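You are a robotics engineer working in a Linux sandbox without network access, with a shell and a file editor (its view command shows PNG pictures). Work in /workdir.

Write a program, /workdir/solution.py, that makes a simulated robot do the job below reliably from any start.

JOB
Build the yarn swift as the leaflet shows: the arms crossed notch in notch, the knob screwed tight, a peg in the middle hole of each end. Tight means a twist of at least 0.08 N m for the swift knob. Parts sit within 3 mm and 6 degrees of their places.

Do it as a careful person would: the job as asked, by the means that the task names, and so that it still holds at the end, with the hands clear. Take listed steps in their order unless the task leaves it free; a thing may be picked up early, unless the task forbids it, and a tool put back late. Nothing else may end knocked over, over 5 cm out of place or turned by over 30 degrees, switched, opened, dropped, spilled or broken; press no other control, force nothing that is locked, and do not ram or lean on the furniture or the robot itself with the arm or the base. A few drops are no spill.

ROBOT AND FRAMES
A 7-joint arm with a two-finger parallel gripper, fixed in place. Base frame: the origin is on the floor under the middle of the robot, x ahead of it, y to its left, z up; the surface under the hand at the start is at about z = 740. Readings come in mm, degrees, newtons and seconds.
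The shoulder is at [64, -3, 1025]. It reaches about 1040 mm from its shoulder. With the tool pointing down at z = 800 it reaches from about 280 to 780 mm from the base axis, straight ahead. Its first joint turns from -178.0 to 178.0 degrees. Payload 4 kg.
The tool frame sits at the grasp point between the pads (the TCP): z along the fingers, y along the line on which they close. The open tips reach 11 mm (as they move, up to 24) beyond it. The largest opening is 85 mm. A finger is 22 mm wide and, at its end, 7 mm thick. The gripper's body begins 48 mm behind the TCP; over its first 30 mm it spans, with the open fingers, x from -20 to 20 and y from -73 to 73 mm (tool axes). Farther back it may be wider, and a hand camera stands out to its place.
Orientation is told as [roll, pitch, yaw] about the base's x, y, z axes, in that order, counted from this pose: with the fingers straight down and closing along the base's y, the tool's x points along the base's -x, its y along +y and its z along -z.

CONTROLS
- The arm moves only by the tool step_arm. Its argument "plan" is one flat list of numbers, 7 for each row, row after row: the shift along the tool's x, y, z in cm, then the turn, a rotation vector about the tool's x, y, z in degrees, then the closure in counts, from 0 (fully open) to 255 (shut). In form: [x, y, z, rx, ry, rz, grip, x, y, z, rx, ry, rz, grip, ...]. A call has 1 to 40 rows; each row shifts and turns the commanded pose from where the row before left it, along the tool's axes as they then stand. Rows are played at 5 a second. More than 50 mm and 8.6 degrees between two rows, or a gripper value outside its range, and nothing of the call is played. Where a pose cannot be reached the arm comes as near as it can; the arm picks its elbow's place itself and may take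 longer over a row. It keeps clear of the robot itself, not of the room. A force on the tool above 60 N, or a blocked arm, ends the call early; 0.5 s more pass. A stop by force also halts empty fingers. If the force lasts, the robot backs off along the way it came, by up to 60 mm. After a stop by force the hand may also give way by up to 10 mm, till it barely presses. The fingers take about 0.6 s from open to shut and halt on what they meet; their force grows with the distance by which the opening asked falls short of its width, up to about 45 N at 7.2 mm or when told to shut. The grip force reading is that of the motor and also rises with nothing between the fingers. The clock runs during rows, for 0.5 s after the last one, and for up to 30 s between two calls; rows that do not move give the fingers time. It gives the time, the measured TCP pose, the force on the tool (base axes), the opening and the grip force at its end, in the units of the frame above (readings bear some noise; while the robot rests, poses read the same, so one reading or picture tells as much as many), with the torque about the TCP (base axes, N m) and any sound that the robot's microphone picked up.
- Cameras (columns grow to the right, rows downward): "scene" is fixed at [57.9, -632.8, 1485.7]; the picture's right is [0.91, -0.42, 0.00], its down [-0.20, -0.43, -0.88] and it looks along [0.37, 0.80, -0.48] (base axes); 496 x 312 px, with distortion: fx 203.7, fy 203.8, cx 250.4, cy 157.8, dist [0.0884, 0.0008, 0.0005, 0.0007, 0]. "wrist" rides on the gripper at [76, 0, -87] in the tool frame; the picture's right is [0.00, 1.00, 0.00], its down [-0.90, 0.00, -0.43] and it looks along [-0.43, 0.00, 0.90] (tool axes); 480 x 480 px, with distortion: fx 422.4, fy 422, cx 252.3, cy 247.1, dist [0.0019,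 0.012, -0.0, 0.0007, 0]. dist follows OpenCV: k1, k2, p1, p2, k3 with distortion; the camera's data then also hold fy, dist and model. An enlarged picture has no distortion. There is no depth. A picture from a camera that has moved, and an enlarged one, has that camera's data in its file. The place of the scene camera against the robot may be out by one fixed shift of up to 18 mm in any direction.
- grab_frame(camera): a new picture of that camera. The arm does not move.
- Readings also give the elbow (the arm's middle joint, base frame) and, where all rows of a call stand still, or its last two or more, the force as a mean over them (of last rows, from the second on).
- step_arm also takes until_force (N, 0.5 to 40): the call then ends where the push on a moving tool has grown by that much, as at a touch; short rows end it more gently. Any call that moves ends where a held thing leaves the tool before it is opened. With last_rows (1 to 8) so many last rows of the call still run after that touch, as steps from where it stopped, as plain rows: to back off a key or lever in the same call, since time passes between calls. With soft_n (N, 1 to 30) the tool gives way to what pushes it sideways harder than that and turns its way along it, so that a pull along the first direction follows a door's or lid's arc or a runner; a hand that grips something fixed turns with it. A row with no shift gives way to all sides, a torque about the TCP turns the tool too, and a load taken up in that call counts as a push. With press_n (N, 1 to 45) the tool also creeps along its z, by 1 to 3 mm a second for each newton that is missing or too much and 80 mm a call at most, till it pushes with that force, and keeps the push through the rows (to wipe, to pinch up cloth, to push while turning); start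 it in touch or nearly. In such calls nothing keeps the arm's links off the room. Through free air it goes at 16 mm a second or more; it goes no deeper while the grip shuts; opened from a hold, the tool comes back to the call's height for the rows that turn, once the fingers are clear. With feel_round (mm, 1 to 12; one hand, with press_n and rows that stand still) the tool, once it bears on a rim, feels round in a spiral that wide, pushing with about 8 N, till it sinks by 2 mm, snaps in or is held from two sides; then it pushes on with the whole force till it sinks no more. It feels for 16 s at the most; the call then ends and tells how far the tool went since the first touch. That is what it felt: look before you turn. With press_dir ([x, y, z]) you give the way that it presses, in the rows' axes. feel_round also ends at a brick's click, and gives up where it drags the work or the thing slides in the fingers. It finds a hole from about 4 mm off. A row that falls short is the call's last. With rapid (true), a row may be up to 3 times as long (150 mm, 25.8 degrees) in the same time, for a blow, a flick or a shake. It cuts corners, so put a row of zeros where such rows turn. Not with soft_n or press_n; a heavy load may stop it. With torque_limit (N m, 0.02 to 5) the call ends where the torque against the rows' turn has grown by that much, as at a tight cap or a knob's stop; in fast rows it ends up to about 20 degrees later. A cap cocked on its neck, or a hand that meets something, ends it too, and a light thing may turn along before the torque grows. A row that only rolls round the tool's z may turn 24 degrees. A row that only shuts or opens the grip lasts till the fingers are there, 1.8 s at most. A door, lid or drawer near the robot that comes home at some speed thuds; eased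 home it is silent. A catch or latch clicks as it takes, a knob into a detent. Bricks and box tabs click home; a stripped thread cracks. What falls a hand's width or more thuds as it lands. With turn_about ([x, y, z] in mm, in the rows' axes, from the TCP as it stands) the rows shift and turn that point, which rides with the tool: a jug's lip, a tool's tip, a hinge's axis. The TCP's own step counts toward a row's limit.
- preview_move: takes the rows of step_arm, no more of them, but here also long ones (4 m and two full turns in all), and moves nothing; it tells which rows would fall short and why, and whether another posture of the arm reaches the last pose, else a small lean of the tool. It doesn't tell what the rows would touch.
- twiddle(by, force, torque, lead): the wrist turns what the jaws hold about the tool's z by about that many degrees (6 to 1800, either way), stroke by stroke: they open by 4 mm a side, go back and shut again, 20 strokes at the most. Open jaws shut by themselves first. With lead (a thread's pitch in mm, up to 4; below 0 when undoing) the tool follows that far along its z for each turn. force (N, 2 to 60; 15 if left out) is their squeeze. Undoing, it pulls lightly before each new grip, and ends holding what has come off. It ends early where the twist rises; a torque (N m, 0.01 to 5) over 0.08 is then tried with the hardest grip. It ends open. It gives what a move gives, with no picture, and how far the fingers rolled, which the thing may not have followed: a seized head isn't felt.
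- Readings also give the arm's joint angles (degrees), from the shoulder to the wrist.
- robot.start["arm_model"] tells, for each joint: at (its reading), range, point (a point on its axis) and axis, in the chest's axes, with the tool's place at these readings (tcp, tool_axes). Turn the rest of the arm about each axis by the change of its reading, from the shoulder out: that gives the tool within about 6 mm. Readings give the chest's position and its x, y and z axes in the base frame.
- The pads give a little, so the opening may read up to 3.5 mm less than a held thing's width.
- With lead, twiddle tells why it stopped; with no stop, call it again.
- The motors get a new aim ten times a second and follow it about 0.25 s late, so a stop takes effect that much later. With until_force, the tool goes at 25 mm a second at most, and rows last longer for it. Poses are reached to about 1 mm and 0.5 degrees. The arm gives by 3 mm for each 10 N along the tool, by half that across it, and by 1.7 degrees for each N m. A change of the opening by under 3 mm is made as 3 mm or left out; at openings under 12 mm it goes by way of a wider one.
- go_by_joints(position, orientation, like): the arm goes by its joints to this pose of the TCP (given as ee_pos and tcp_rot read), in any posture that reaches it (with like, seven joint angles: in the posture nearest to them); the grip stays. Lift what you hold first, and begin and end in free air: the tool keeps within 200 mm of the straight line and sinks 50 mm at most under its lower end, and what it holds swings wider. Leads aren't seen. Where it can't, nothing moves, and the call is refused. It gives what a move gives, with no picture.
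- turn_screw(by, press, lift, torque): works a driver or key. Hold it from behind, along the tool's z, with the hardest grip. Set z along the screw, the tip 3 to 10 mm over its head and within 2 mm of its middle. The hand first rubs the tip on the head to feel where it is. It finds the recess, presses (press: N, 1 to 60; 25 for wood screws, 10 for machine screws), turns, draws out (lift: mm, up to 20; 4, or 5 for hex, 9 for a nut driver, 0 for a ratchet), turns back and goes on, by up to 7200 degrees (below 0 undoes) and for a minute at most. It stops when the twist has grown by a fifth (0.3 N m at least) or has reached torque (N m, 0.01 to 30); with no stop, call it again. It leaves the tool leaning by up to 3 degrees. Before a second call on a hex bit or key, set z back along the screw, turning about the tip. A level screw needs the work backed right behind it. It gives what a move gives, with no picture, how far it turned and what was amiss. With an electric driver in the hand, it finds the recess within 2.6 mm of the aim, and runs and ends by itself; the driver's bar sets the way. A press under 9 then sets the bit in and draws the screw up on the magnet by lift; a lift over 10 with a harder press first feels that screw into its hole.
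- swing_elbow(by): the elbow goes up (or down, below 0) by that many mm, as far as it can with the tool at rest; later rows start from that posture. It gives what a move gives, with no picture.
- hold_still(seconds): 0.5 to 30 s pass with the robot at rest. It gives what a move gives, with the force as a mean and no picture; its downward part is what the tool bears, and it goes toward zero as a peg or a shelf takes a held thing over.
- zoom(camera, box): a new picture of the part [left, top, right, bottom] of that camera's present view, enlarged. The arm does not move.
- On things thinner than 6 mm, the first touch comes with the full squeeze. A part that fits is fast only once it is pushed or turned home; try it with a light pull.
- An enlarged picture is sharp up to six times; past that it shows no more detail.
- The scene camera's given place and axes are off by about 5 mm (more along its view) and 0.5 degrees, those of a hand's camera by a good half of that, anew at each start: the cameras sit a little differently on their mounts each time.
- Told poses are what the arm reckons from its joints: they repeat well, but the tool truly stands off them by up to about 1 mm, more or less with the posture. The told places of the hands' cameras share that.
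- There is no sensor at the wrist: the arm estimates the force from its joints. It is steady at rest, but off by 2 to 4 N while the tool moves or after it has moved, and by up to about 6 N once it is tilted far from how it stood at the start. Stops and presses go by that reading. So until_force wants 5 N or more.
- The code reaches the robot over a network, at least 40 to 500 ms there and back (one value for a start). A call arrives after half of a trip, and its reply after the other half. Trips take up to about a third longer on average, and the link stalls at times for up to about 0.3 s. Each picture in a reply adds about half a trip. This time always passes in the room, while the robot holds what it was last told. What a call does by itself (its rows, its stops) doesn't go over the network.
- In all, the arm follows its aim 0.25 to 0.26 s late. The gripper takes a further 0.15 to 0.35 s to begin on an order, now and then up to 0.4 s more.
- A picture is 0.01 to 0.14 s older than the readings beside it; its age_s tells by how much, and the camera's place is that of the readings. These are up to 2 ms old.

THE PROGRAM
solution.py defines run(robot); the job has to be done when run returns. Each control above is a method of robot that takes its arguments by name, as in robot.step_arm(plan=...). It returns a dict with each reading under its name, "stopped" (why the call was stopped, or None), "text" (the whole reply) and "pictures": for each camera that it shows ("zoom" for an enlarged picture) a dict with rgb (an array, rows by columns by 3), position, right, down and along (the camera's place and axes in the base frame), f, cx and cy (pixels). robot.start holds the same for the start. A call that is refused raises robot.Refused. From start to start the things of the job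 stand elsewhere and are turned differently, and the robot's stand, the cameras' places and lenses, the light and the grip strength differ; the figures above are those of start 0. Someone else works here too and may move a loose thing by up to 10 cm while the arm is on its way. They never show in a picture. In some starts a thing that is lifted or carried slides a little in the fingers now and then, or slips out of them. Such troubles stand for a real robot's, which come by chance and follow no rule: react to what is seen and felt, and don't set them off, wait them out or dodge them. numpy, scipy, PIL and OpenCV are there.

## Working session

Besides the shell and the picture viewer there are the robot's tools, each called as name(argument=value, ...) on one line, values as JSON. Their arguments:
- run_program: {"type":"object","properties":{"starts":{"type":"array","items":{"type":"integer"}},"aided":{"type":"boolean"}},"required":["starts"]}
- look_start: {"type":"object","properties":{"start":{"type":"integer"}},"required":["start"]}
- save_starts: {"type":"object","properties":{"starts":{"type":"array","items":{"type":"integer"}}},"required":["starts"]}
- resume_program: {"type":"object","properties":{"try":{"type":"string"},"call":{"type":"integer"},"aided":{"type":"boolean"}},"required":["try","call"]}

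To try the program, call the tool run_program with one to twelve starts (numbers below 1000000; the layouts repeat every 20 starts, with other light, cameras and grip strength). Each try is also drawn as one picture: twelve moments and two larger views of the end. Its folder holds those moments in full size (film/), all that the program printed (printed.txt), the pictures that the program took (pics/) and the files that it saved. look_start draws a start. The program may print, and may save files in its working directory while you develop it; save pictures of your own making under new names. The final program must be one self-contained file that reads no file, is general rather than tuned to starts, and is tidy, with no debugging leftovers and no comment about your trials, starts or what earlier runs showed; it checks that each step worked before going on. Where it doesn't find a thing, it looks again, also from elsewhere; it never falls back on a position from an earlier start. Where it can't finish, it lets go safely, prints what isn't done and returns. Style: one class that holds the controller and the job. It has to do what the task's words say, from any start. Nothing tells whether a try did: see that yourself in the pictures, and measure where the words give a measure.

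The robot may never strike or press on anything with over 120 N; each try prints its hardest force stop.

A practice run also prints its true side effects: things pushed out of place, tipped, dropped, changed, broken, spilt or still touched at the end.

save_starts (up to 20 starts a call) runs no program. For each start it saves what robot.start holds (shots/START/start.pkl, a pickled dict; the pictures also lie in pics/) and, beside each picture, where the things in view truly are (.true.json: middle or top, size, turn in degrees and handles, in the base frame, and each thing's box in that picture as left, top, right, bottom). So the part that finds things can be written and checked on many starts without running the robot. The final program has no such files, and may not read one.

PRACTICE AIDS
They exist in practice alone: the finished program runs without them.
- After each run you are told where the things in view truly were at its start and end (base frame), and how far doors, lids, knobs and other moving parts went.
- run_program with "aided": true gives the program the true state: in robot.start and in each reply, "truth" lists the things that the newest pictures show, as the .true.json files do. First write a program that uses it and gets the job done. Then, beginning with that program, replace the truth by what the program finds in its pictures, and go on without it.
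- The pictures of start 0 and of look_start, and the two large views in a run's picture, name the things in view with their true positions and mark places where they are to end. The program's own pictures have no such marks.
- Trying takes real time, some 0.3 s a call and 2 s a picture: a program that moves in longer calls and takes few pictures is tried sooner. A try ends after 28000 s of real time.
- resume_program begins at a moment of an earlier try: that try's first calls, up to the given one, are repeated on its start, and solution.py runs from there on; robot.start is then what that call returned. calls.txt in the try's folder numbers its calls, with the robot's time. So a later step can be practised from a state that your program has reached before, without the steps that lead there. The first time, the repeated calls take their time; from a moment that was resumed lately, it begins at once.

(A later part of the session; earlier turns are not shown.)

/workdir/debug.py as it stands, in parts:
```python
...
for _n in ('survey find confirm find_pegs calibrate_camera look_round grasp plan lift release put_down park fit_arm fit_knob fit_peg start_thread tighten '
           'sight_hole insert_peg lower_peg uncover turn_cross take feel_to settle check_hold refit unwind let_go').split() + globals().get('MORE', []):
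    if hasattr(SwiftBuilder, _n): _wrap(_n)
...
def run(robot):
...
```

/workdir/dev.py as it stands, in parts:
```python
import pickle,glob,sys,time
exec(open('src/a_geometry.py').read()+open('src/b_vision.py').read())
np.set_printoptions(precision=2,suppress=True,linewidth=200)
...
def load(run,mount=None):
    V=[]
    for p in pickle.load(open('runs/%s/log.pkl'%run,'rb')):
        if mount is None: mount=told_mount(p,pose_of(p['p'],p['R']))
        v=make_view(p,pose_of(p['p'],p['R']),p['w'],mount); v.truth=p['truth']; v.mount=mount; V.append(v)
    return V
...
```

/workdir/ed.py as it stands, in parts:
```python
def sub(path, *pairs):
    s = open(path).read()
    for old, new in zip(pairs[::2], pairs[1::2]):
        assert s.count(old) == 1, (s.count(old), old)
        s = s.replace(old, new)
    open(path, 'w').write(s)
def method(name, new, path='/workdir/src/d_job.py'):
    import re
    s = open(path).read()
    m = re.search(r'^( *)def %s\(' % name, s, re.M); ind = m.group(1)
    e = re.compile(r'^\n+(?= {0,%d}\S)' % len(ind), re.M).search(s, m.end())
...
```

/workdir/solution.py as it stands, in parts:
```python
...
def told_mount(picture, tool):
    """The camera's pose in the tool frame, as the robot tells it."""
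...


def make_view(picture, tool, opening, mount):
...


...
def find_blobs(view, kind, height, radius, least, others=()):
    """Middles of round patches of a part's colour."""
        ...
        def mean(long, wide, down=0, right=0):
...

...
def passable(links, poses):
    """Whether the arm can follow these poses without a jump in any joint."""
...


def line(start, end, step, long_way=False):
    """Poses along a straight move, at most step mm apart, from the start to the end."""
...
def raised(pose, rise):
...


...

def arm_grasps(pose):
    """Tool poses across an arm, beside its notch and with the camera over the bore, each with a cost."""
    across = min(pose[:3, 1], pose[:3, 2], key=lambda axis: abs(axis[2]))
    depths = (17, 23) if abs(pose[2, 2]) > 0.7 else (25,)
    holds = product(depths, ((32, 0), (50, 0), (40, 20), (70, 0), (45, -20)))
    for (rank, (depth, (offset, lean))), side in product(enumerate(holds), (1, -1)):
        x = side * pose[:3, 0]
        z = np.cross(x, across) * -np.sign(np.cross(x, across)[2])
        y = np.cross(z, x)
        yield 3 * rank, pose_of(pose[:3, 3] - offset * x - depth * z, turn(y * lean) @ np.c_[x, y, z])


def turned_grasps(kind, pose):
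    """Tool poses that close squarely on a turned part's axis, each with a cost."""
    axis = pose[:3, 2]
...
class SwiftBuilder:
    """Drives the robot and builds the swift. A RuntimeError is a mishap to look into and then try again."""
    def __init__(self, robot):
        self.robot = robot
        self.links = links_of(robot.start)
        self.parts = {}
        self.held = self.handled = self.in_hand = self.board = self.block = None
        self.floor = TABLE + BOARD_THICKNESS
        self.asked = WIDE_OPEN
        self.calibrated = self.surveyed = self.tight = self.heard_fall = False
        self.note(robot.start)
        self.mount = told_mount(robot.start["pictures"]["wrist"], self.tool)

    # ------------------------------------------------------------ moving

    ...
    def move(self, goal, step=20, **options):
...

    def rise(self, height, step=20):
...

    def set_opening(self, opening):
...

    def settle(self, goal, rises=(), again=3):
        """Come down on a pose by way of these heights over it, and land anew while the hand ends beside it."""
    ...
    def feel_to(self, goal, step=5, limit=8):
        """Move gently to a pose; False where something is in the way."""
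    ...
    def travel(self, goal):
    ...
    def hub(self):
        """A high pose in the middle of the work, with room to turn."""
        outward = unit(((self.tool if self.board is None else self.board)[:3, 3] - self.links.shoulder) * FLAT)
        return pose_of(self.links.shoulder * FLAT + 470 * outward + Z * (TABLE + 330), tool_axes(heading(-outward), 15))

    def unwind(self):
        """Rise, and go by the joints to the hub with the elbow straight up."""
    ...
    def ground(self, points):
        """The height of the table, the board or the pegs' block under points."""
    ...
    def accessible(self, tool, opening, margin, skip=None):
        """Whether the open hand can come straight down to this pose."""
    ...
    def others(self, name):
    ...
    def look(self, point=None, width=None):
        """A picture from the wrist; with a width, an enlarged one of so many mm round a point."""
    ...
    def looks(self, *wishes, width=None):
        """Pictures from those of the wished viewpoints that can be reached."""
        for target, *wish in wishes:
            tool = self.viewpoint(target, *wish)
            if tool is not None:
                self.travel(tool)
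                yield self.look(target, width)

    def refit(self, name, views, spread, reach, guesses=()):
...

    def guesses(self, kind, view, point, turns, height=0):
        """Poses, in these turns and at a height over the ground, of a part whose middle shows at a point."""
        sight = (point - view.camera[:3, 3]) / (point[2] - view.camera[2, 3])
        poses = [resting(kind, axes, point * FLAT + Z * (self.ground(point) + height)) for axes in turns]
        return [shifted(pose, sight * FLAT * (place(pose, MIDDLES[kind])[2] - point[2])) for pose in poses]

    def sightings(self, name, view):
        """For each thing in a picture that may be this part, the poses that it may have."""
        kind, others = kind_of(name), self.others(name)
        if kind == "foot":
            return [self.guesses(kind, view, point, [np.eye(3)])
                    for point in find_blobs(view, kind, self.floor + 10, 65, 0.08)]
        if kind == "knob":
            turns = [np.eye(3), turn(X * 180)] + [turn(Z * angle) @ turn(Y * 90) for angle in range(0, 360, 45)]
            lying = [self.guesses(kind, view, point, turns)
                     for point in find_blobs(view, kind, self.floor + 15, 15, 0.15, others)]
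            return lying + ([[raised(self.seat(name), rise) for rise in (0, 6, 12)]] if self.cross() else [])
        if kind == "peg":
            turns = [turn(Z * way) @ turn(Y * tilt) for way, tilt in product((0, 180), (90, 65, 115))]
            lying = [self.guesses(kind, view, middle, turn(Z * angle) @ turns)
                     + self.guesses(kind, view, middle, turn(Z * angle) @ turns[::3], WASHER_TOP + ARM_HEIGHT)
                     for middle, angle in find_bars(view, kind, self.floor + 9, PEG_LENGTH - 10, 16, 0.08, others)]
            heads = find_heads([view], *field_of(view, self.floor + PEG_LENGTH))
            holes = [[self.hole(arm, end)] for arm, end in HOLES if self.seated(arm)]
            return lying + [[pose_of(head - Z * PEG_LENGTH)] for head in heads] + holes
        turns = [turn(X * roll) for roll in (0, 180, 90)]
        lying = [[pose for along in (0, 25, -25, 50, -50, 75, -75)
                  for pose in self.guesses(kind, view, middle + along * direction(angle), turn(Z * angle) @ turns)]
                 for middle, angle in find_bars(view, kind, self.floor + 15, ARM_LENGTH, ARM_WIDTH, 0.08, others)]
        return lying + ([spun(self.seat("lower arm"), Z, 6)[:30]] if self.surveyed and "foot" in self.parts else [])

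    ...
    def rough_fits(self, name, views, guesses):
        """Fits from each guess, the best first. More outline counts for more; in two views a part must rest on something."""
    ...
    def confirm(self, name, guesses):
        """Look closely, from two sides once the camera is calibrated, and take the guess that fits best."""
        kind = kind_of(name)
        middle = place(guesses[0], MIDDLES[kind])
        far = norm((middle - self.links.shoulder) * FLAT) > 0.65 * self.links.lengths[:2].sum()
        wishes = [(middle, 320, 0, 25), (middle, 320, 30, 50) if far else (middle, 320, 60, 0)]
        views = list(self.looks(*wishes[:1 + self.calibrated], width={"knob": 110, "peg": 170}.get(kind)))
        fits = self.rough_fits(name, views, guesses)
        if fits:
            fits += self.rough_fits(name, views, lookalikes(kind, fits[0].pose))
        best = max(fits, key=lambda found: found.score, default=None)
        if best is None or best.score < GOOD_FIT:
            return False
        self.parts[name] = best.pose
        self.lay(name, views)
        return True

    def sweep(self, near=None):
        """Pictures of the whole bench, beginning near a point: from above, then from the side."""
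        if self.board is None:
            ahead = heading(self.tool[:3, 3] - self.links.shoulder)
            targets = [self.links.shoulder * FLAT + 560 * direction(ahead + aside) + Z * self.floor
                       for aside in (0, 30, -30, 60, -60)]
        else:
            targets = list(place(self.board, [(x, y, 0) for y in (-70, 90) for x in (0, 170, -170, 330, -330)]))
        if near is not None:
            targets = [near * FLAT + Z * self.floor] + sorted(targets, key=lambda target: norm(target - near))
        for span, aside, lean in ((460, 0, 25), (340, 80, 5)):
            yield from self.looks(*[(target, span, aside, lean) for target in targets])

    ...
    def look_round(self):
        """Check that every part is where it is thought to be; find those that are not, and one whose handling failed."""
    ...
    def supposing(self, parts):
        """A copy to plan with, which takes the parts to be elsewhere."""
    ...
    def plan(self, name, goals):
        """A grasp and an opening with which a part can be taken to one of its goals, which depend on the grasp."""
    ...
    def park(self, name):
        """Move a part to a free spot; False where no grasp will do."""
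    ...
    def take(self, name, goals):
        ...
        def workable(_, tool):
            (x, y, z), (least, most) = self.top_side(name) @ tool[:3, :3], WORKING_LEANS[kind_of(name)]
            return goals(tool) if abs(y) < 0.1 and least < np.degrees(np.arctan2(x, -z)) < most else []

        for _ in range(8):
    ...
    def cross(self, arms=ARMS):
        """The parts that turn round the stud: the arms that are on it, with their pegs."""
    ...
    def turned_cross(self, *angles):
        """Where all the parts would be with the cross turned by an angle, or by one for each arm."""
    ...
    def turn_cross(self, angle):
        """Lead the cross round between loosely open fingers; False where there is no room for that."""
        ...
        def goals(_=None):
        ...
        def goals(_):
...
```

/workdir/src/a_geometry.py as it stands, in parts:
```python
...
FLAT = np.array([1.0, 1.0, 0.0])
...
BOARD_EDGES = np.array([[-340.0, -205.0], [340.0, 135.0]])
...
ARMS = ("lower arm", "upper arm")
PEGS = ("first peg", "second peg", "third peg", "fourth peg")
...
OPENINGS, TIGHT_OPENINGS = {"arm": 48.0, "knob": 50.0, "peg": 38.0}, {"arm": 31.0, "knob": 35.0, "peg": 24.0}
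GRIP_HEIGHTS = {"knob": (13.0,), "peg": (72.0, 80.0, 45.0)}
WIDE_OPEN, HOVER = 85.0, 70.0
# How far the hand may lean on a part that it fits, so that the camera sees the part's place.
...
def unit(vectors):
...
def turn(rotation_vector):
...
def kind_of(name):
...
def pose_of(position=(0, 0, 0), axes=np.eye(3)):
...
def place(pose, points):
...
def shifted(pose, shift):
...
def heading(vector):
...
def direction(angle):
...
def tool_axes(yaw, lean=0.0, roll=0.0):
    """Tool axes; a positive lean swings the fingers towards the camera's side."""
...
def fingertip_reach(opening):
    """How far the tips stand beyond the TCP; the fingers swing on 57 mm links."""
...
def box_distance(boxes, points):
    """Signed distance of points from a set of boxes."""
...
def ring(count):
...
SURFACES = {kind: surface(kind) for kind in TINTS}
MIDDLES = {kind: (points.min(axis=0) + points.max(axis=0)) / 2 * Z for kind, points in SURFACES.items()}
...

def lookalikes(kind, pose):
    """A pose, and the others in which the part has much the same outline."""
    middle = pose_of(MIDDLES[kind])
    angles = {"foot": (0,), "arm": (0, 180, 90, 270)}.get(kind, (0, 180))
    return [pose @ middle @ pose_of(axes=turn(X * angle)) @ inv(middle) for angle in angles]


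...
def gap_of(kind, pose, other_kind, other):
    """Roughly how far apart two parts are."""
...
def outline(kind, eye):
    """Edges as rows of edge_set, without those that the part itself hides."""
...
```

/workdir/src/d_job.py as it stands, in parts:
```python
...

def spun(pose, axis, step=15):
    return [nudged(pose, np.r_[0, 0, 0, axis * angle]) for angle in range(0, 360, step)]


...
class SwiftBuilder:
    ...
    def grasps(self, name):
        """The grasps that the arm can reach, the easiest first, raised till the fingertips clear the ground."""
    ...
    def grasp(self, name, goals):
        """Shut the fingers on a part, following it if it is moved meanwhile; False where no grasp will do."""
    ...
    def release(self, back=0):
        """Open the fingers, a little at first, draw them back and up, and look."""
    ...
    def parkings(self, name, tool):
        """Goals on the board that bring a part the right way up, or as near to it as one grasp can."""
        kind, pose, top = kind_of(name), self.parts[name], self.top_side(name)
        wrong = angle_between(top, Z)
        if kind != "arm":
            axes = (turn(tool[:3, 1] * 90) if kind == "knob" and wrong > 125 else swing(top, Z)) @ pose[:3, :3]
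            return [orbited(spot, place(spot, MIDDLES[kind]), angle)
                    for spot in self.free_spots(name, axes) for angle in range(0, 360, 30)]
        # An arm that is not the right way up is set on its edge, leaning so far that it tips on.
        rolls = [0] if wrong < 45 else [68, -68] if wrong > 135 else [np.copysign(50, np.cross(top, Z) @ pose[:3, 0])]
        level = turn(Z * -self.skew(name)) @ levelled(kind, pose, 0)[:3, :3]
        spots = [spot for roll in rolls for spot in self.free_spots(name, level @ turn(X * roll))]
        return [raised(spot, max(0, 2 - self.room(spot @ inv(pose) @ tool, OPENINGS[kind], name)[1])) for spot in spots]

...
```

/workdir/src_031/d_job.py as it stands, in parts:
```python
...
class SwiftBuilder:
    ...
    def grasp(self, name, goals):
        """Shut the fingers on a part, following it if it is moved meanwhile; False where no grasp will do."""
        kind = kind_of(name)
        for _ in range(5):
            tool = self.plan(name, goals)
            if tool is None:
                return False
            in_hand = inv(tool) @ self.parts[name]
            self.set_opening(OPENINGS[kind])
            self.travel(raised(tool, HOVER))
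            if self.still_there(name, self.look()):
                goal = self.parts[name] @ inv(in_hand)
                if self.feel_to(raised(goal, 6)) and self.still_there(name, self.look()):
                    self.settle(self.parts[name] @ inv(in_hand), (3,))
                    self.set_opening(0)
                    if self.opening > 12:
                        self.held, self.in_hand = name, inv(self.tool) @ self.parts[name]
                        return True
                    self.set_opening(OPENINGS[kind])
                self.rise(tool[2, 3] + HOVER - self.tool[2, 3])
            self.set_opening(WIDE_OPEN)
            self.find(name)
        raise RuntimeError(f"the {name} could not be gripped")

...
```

```bash
cd /workdir && cat > /tmp/e1.py <<'EOF'
from ed import *
sub(J, '''        self.mount = told_mount(robot.start["pictures"]["wrist"], self.tool)
''', '''        self.mount = told_mount(robot.start["pictures"]["wrist"], self.tool)
        self.hints = self.glance(robot.start["pictures"]["scene"])
''', '''        outward = unit(((self.tool if self.board is None else self.board)[:3, 3] - self.links.shoulder) * FLAT)
''', '''        outward = unit(((self.hints[0] if self.board is None else self.board[:3, 3]) - self.links.shoulder) * FLAT)
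''', '''            ahead = heading(self.tool[:3, 3] - self.links.shoulder)
            targets = [self.links.shoulder * FLAT + 560 * direction(ahead + aside) + Z * self.floor
                       for aside in (0, 30, -30, 60, -60)]
''', '''            ahead = heading(self.hints[0] - self.links.shoulder)
            targets = self.hints + [self.links.shoulder * FLAT + 560 * direction(ahead + aside) + Z * self.floor
                                    for aside in (25, -25, 50, -50)]
''', '''            if tool is not None:
                self.travel(tool)
                yield self.look(target, width)
''', '''            if tool is None:
                continue
            try:
                self.travel(tool)
            except RuntimeError:
                self.unwind()
            else:
                yield self.look(target, width)
''', '''    def guesses(self, kind''', '''    def glance(self, picture):
        """Where to look first: the places within reach where the scene camera shows the foot's colour, then below."""
        view = make_view(picture, self.tool, self.opening, told_mount(picture, self.tool))
        points = find_blobs(view, "foot", self.floor, 65, 0.08) + [self.tool[:3, 3] * FLAT + Z * self.floor]
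        return [point for point in points[:-1] if 300 < norm((point - self.links.shoulder) * FLAT) < 800] + points[-1:]

    def guesses(self, kind''', '''            return [self.guesses(kind, view, point, [np.eye(3)])
                    for point in find_blobs(view, kind, self.floor + 10, 65, 0.08)]
''', '''            return [[pose_of(point * FLAT + Z * self.floor + shift) for shift in (*ring(6) * 28, *ring(3) * 8)]
                    for point in find_blobs(view, kind, self.floor + 10, 65, 0.08)]
''',
'''        turns = [turn(X * roll) for roll in (0, 180, 90)]
''', '''        turns = [turn(X * roll) for roll in (0, 180, 90, 35, -35)]
''',
'''            fits += self.rough_fits(name, views, lookalikes(kind, fits[0].pose))
''', '''            fits += self.rough_fits(name, views, lookalikes(kind, fits[0].pose, 30))
''')
sub('src/a_geometry.py', '''def lookalikes(kind, pose):
    """A pose, and the others in which the part has much the same outline."""
    middle = pose_of(MIDDLES[kind])
    angles = {"foot": (0,), "arm": (0, 180, 90, 270)}.get(kind, (0, 180))
''', '''def lookalikes(kind, pose, roll=90):
    """A pose, and the others in which the part has much the same outline."""
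    middle = pose_of(MIDDLES[kind])
    angles = range(0, 360, {"foot": 360, "arm": roll}.get(kind, 180))
''')
method('arm_grasps', '''
def arm_grasps(pose):
    """Tool poses across an arm, each with a cost: best beside its notch, with the camera over the bore."""
    square = min(pose[:3, 1], pose[:3, 2], key=lambda axis: abs(axis[2]))
    acrosses = [square] + [unit(np.cross(Z, pose[:3, 0]))] * int(abs(square[2]) > 0.2)
    depths = (17, 23) if abs(pose[2, 2]) > 0.9 else (25,)
    holds = [(32, 0), (50, 0), (40, 20), (70, 0), (45, -20)] + [(offset, 0) for offset in (100, 135, 165, 188, -188)]
    for (rank, ((offset, lean), across, depth)), side in product(enumerate(product(holds, acrosses, depths)), (1, -1)):
        x = side * pose[:3, 0]
        z = np.cross(x, across) * -np.sign(np.cross(x, across)[2])
        y = np.cross(z, x)
        cost = 2 * rank + 12 * (depth != depths[0])
        yield cost, pose_of(pose[:3, 3] - offset * x - depth * z, turn(y * lean) @ np.c_[x, y, z])
''')
method('uncover', '''
    def shove(self, name, way):
        """Push a part along with the shut fingertips; False where there is no room for that."""
        kind, pose = kind_of(name), self.parts[name]
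        points = place(pose, SURFACES[kind])
        rear = points[points @ way < (points @ way).min() + 2].mean(axis=0)
        for yaw, lean in product((0, 180), (0, 20, -20)):
            axes = tool_axes(heading(way) + yaw, lean)
            start = pose_of(rear - 19 * way - fingertip_reach(0) * axes[:, 2] + Z * abs(lean) / 8, axes)
            path = line(start, shifted(start, (SHOVE + 8) * way), 10)
            rooms = np.array([self.room(tool, 0, name) for tool in path])
            if self.accessible(start, 0, 1.5) and passable(self.links, path) and rooms.min() > 1.5:
                break
        else:
            return False
        self.handled = name
        self.set_opening(0)
        self.travel(raised(start, HOVER))
        self.settle(raised(start, 25), again=1)
        if self.feel_to(start):
            self.feel_to(path[-1], limit=12)
            self.move(shifted(self.aim, -5 * way), 5)
        self.rise(HOVER)
        self.set_opening(WIDE_OPEN)
        self.parts[name] = shifted(pose, way * max(0, way @ (self.tool - start)[:3, 3] - 3))
        self.look_round()
        return True

    def clear_ways(self, name):
        """The directions in which a part can be pushed without running into anything or off the board."""
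        kind, pose = kind_of(name), self.parts[name]
        along = pose[:3, 0 if kind == "arm" else 2]
        ways = [direction(heading(along) + angle) for angle in range(0, 360, 180 if kind == "arm" else 45)]

        def room(part):
            points = place(part, SURFACES[kind])
            gaps = [gap_of(kind, part, *other) for other in self.others(name)]
            inside = -box_distance(np.c_[BOARD_EDGES, [-500, 500]][None], place(inv(self.board), points)).max()
            return np.minimum([min(gaps), inside, (points[:, 2] - self.ground(points)).min()], 1)

        return [way for way in ways if all((room(shifted(pose, step * way)) > room(pose) - 2.5).all()
                                           for step in np.linspace(0, SHOVE, 5))]

    def uncover(self, name):
        """Make room for the hand at a part: move a loose part aside, turn the cross, or push a part along."""
        def within_reach(parts, *names):
            twin = self.supposing(parts)
            return any(twin.plan(which, twin.parkings) is not None for which in names)

        fixed = [name, "foot", *self.cross()] + ["knob"] * self.tight
        near = [other for other, pose in self.parts.items()
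                if other not in fixed and gap_of(kind_of(name), self.parts[name], kind_of(other), pose) < 100]
        blocking = [other for other in near
                    if within_reach({key: pose for key, pose in self.parts.items() if key != other}, name)]
        if any(self.park(other) for other in blocking):
            return
        for angle in (20, -20, 32, -32, 45, -45) if self.cross() else ():
            if within_reach(self.turned_cross(angle), name) and self.turn_cross(angle):
                return
        for mover in (name, *blocking):
            for way in self.clear_ways(mover):
                pushed = {**self.parts, mover: shifted(self.parts[mover], SHOVE * way)}
                if within_reach(pushed, name, *blocking) and self.shove(mover, way):
                    return
        raise LookupError(f"the {name} is out of the hand's reach")
''')
sub(J, '''            return goals(tool) if abs(y) < 0.1 and least < np.degrees(np.arctan2(x, -z)) < most else []
''', '''            near = norm((tool - self.parts[name])[:2, 3]) < 85 or name in PEGS
            return goals(tool) if near and abs(y) < 0.1 and least < np.degrees(np.arctan2(x, -z)) < most else []
''')
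sub('src/a_geometry.py', 'WIDE_OPEN, HOVER = 85.0, 70.0', 'WIDE_OPEN, HOVER, SHOVE = 85.0, 70.0, 50.0')
EOF
PYTHONPATH=. python /tmp/e1.py; sed -i 's/sight_hole insert_peg/shove sight_hole insert_peg/; s/st\[.pictures.\] = robot.grab_frame(camera=.wrist.)\[.pictures.\]/st["pictures"] = {**robot.grab_frame(camera="wrist")["pictures"], **robot.grab_frame(camera="scene")["pictures"]}/' debug.py
cat > h_x.py <<'EOF'
LIMIT=2500
def HOOK(b):
    b.handled='lower arm'; b.look_round()
    class Done(Exception): pass
    def stop(): raise Done
    b.fit_knob=stop
    try: b.run()
    except Done: print('ARMS DONE')
    return True
EOF
./build.sh "state.py h_x.py"; cat > t.py <<'EOF'
import solution as S, pickle, json, glob, numpy as np
from types import SimpleNamespace as N
for s in range(20):
    d=pickle.load(open('shots/%d/start.pkl'%s,'rb')); b=S.SwiftBuilder(N(start=d)); print(s,[tuple(int(x) for x in h[:2]) for h in b.hints],end='; ')
EOF
python t.py
```

```text
0 [(610, 306), (324, 397), (304, 344)]; 1 [(533, 316), (390, 583), (221, 402)]; 2 [(507, 402), (215, 500), (332, 316)]; 3 [(524, 457), (225, 541), (447, 172)]; 4 [(548, 299), (255, 390), (420, 287)]; 5 [(589, 387), (284, 478), (498, 13)]; 6 [(520, 239), (228, 336), (511, 69)]; 7 [(627, 319), (341, 403), (491, 423), (478, 257)]; 8 [(480, 378), (175, 475), (170, 427)]; 9 [(550, 340), (251, 431), (447, 107)]; 10 [(505, 227), (199, 305), (362, 324), (472, 6)]; 11 [(588, 317), (295, 415), (539, -63)]; 12 [(518, 292), (206, 383), (368, 389), (246, 364)]; 13 [(534, 288), (228, 385), (521, 34)]; 14 [(600, 265), (320, 375), (441, 128)]; 15 [(492, 253), (200, 350), (411, 317)]; 16 [(608, 353), (322, 444), (471, 457), (479, -54)]; 17 [(549, 286), (250, 377), (198, 415)]; 18 [(515, 475), (-400, 7), (186, 382)]; 19 [(551, 323),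 (252, 421), (421, 590), (70, 369)]; 
```

resume_program(try="051_start17", call=163, aided=true)

```text
start 17: the program ran to its end; ended at 708 s after 139 calls; force stops 0; side effects: none; picture: runs/054_start17/film.png
truly, at the start (base frame, mm): swift arm middle [431.0, 162.0, 758.0], turned -45.0 degrees; swift arm middle [471.0, 202.0, 758.0], turned -45.0 degrees; swift peg middle [331.0, 410.0, 802.0], turned -45.0 degrees; swift peg middle [289.0, 452.0, 802.0], turned -45.0 degrees; swift peg middle [381.0, 459.0, 802.0], turned -45.0 degrees; swift peg middle [339.0, 501.0, 802.0], turned -45.0 degrees; swift knob middle [793.0, 45.0, 762.0], turned -39.0 degrees
truly, at the end (base frame, mm): swift arm middle [428.0, 158.0, 769.0], turned -43.0 degrees; swift arm middle [412.0, 213.0, 758.0], turned -36.0 degrees; swift peg middle [331.0, 410.0, 802.0], turned -45.0 degrees; swift peg middle [289.0, 452.0, 802.0], turned -45.0 degrees; swift peg middle [381.0, 459.0, 802.0], turned -45.0 degrees; swift peg middle [339.0, 501.0, 802.0], turned -45.0 degrees; swift knob middle [793.0, 45.0, 762.0], turned -39.0 degrees; swift foot middle [551.0, 282.0, 785.0], turned -45.0 degrees; yarn swift project board middle [526.0, 258.0, 752.0], turned -45.0 degrees
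Trying again, as the lower arm slipped out of the fingers.
Giving up, as the lower arm is out of the hand's reach.
Not done: the lower arm is not on the stud; the upper arm is not on the stud; the knob is not tight; no peg stands in 4 of the middle holes.
```

```bash
cd /workdir && cat > lg.sh <<'EOF'
#!/bin/bash
# compact log: lg.sh RUN [from] [to]
f=$(ls -d runs/$1*/log.txt | head -1)
awk -v a=${2:-0} -v b=${3:-9999} '$1+0>=a && $1+0<=b || $1 !~ /^[0-9.]+$/' $f | grep -v "rough\|LOOK\|refit \|check_hold\|feel_to\|settle\|= None\|plan \|sight_hole\|PEG rel\|= \.$\|= True$\|= False$\|= True \[\|  grasp \|unwind\|confirm \|take \|changed by as much\|^ *[0-9.]* *lift" | sed 's/  */ /g; s/ ax / /; s/ h / h/' | cut -c1-${4:-140}
EOF
chmod +x lg.sh; ./lg.sh 054
```

```text
 310.9 look_round
 321.8 = True sc 0.90 n 163 [551.43 282.05 748.99] [-0. -0. 57.3] h0.0 err [ 0.4 0. -0. ] tilt 0 yaw -45.0
 321.8 find lower arm
 343.9 = False sc 0.24 n 221
 354.6 = False sc 0.52 n 103
 380.1 = False sc 0.25 n 174
 389.5 = False sc 0.37 n 84
 399.0 = False sc 0.23 n 253
 422.3 = True sc 0.96 n 233 [488.75 222.73 758.17] [ 2.04 1.87 -57.23] h135.2 err [ 0.8 -0.3 0.2] tilt 180 yaw -45.0
 431.1 fit_arm lower arm
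 431.1 park lower arm
 431.1 uncover lower arm
 431.1 park upper arm
 431.1 shove lower arm .
 431.1 shove upper arm .
 454.5 look_round
 465.8 = True sc 0.90 n 176 [551.29 282.05 748.99] [-0. -0. 57.3] h0.0 err [ 0.3 0. -0. ] tilt 0 yaw -45.0
 465.8 find upper arm
 487.7 = True sc 0.90 n 308 [434.85 237.11 757.99] [ -0. 0. -57.3] h135.1 err [-0.2 0.1 -0. ] tilt 180 yaw -45.0
 487.7 = True sc 0.90 n 308 [434.85 237.11 757.99] [ -0. 0. -57.3] h135.1 err [-0.2 0.1 -0. ] tilt 180 yaw -45.0
 487.7 park lower arm
 496.4 = True sc 0.95 n 65 [488.64 221.86 758.08] [ 1.94 1.97 -57.23] h135.2 err [ 0.6 -1.1 0.1] tilt 180 yaw -45.0
 500.0 = True sc 0.88 n 68 [488.82 222.11 758.05] [ 1.9 1.99 -57.23] h135.2 err [ 0.8 -0.9 0.1] tilt 180 yaw -45.0
 506.1 in hand [187.96 -0.07 22.04] [-1.43 -0.15 57.28] sc 0.82 w 26.0 err [-0.4 -0.7 8.1] tilt 175 yaw -45.0
 506.1 put_down
 508.5 STOP stopped in row 4: the held thing left the tool None [622.1, 89.1, 855.7] [0.3, 0.4, 1.4] 
 508.5 !! put_down RuntimeError('the lower arm slipped out of the fingers') 
 508.5 let_go
 520.4 look_round
 529.6 = True sc 0.90 n 176 [551.58 281.98 748.99] [-0. -0. 57.3] h0.0 err [ 0.6 -0. -0. ] tilt 0 yaw -45.0
 529.6 find lower arm
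 550.9 = True sc 0.89 n 257 [490.64 220.56 757.98] [ -3.28 -3.45 -57.1 ] h135.0 err [-0.4 -0.4 -0. ] tilt 180 yaw -45.0
 550.9 fit_arm lower arm
 550.9 park lower arm
 550.9 uncover lower arm
 550.9 park upper arm
 562.7 = True sc 0.93 n 70 [490.35 220.4 757.89] [ -3.37 -3.36 -57.1 ] h135.0 err [-0.7 -0.6 -0.1] tilt 180 yaw -45.0
 566.3 = True sc 0.90 n 68 [490.28 219.89 757.91] [ -3.35 -3.37 -57.1 ] h135.2 err [-0.7 -1.1 -0.1] tilt 180 yaw -45.0
 573.3 in hand [188.39 0.2 23.16] [-1.46 -0.22 57.28] sc 0.86 w 26.0 err [ 0.7 -0.4 7.6] tilt 174 yaw -44.0
 573.3 put_down
 576.7 in hand [188.4 0.4 26.45] [-2.45 -0.23 57.25] sc 0.86 w 26.0 err [-0.2 -0.5 6.6] tilt 177 yaw -45.0
 583.1 release 30
 589.4 = False sc 0.44 n 70 [431.32 161.78 759.43] [ -0.06 0.16 -57.3 ] h134.9 err [ 3.3 3.8 -9.6] tilt 162 yaw -43.0
 589.4 find upper arm
 611.8 = False sc 0.33 n 176
 621.9 = False sc 0.27 n 244
 644.7 = True sc 0.91 n 230 [428.29 158.22 769.45] [ 10.49 14.4 -54.46] h136.6 err [0.3 0.2 0.5] tilt 162 yaw -43.0
 644.7 park lower arm
 652.9 = False sc 0.16 n 70 [434.85 237.11 757.99] [ -0. 0. -57.3] h135.1 err [22.8 24.1 -0. ] tilt 180 yaw -36.0
 654.3 find lower arm
 678.9 = True sc 0.91 n 236 [412.27 212.87 757.99] [ -0.01 0. -57.3 ] h143.6 err [ 0.3 -0.1 -0. ] tilt 180 yaw -36.0
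 678.9 = True sc 0.91 n 236 [412.27 212.87 757.99] [ -0.01 0. -57.3 ] h143.6 err [ 0.3 -0.1 -0. ] tilt 180 yaw -36.0
 678.9 uncover lower arm
 678.9 park upper arm
 678.9 !! uncover LookupError("the lower arm is out of the hand's reach") Traceback (most recent call last):
 File "solution.py", line 1768, in g
 try: r = f(self, *a, **k)
 ~^^^^^^^^^^^^^^^
 File "solution.py", line 1345, in uncover
 raise LookupError(f"the {name} is out of the hand's reach")
LookupError: the lower arm is out of the hand's reach

 678.9 let_go
 707.9 cpu 153.069188573
```

```bash
cd /workdir && cat > /tmp/e1.py <<'EOF'
from ed import *
method('uncover', '''
    def elbow_room(self, name):
        """The most room that the hand has at any grasp by which a part can be lifted."""
        return max((min(self.room(raised(tool, rise), OPENINGS[kind_of(name)], name)[0] for rise in (0, 20, 45))
                    for tool in self.grasps(name) if balanced(self.parts[name], tool)), default=-100)

    def uncover(self, name):
        """Make room for the hand at a part: set a loose part aside, turn the cross, or slide a part along."""
        def within_reach(parts):
            twin = self.supposing(parts)
            return twin.plan(name, twin.parkings) is not None

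        fixed = [name, "foot", *self.cross()] + ["knob"] * self.tight
        gaps = {other: gap_of(kind_of(name), self.parts[name], kind_of(other), pose)
                for other, pose in self.parts.items() if other not in fixed}
        for other, gap in gaps.items():
            if gap < 100 and within_reach({key: self.parts[key] for key in self.parts if key != other}):
                if self.park(other):
                    return
        for angle in (20, -20, 32, -32, 45, -45) if self.cross() else ():
            if within_reach(self.turned_cross(angle)) and self.turn_cross(angle):
                return
        room = self.elbow_room(name)
        slides = [(self.supposing({**self.parts, mover: shifted(self.parts[mover], SLIDE * way)}).elbow_room(name) - room,
                   mover, way) for mover in [name] + [other for other in gaps if gaps[other] < 35]
                  for way in self.clear_ways(mover)]
        slides.sort(key=lambda slide: -slide[0])
        if any(gain > 3 and (self.drag if mover in ARMS else self.shove)(mover, way) for gain, mover, way in slides):
            return
        # Of two arms that lie side by side, one is pushed out lengthwise, so that its end can be gripped.
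        if not any(mover in ARMS and abs(way @ self.parts[mover][:3, 0]) > 0.9 and self.shove(mover, way)
                   for _, mover, way in slides):
            raise LookupError(f"the {name} is out of the hand's reach")
''')
sub(J, '''    def shove(self, name, way):''', '''    def drag(self, name, way):
        """Pull an arm along the board by any part of it that the fingers can get at; False where there is none."""
        if not self.grasp(name, lambda *_: [shifted(self.parts[name], SLIDE * way)]):
            return False
        self.feel_to(shifted(self.aim, SLIDE * way + Z), limit=12)
        self.release()
        self.look_round()
        return True

    def shove(self, name, way):''',
'''        ways = [direction(heading(along) + angle) for angle in range(0, 360, 180 if kind == "arm" else 45)]
''', '''        ways = [direction(heading(along) + angle) for angle in range(0, 360, 45)]
''',
'''            near = norm((tool - self.parts[name])[:2, 3]) < 85 or name in PEGS
            return goals(tool) if near and abs(y) < 0.1 and least < np.degrees(np.arctan2(x, -z)) < most else []
''', '''            square = abs(y) < 0.1 and least < np.degrees(np.arctan2(x, -z)) < most
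            return goals(tool) if square and balanced(self.parts[name], tool) else []
''',
'''        # An arm that is not the right way up is set''', '''        if not balanced(pose, tool):
            return []
        # An arm that is not the right way up is set''',
'''def spun(pose''', '''def balanced(pose, tool):
    """Whether a grasp is near enough to a part's middle to lift it; farther out, an arm twists out of the fingers."""
    return norm((tool - pose)[:2, 3]) < 88


def spun(pose''')
import re
for p in (J,'src/a_geometry.py'):
    s=open(p).read().replace('SHOVE','SLIDE').replace('85.0, 70.0, 50.0','85.0, 70.0, 40.0'); open(p,'w').write(s)
EOF
PYTHONPATH=. python /tmp/e1.py; sed -i 's/shove sight_hole/drag shove sight_hole/' debug.py; ./build.sh "state.py h_x.py"
```

```text
(no output)
```

resume_program(try="051_start17", call=163, aided=true)

```text
start 17: the program ran to its end; ended at 2501 s after 834 calls; force stops 0; side effects: none; picture: runs/055_start17/film.png
truly, at the start (base frame, mm): swift arm middle [431.0, 162.0, 758.0], turned -45.0 degrees; swift arm middle [471.0, 202.0, 758.0], turned -45.0 degrees; swift peg middle [331.0, 410.0, 802.0], turned -45.0 degrees; swift peg middle [289.0, 452.0, 802.0], turned -45.0 degrees; swift peg middle [381.0, 459.0, 802.0], turned -45.0 degrees; swift peg middle [339.0, 501.0, 802.0], turned -45.0 degrees; swift knob middle [793.0, 45.0, 762.0], turned -39.0 degrees
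truly, at the end (base frame, mm): swift arm middle [466.0, 127.0, 758.0], turned -45.0 degrees; swift arm middle [454.0, 225.0, 758.0], turned -44.0 degrees; swift peg middle [332.0, 410.0, 802.0], turned -45.0 degrees; swift peg middle [290.0, 452.0, 802.0], turned -45.0 degrees; swift peg middle [381.0, 459.0, 802.0], turned -45.0 degrees; swift peg middle [339.0, 502.0, 802.0], turned -45.0 degrees; swift knob middle [793.0, 45.0, 762.0], turned -39.0 degrees; yarn swift project board middle [527.0, 258.0, 752.0], turned -45.0 degrees; swift foot middle [551.0, 281.0, 785.0], turned -45.0 degrees; yarn swift leaflet middle [798.0, 437.0, 873.0], turned -52.0 degrees
Trying again, as the upper arm does not sit on the stud.
Trying again, as the lower arm does not go on the stud.
Trying again, as the lower arm cannot be held as it must.
Trying again, as the lower arm is caught.
Trying again, as the lower arm cannot be held as it must.
CRASH
```

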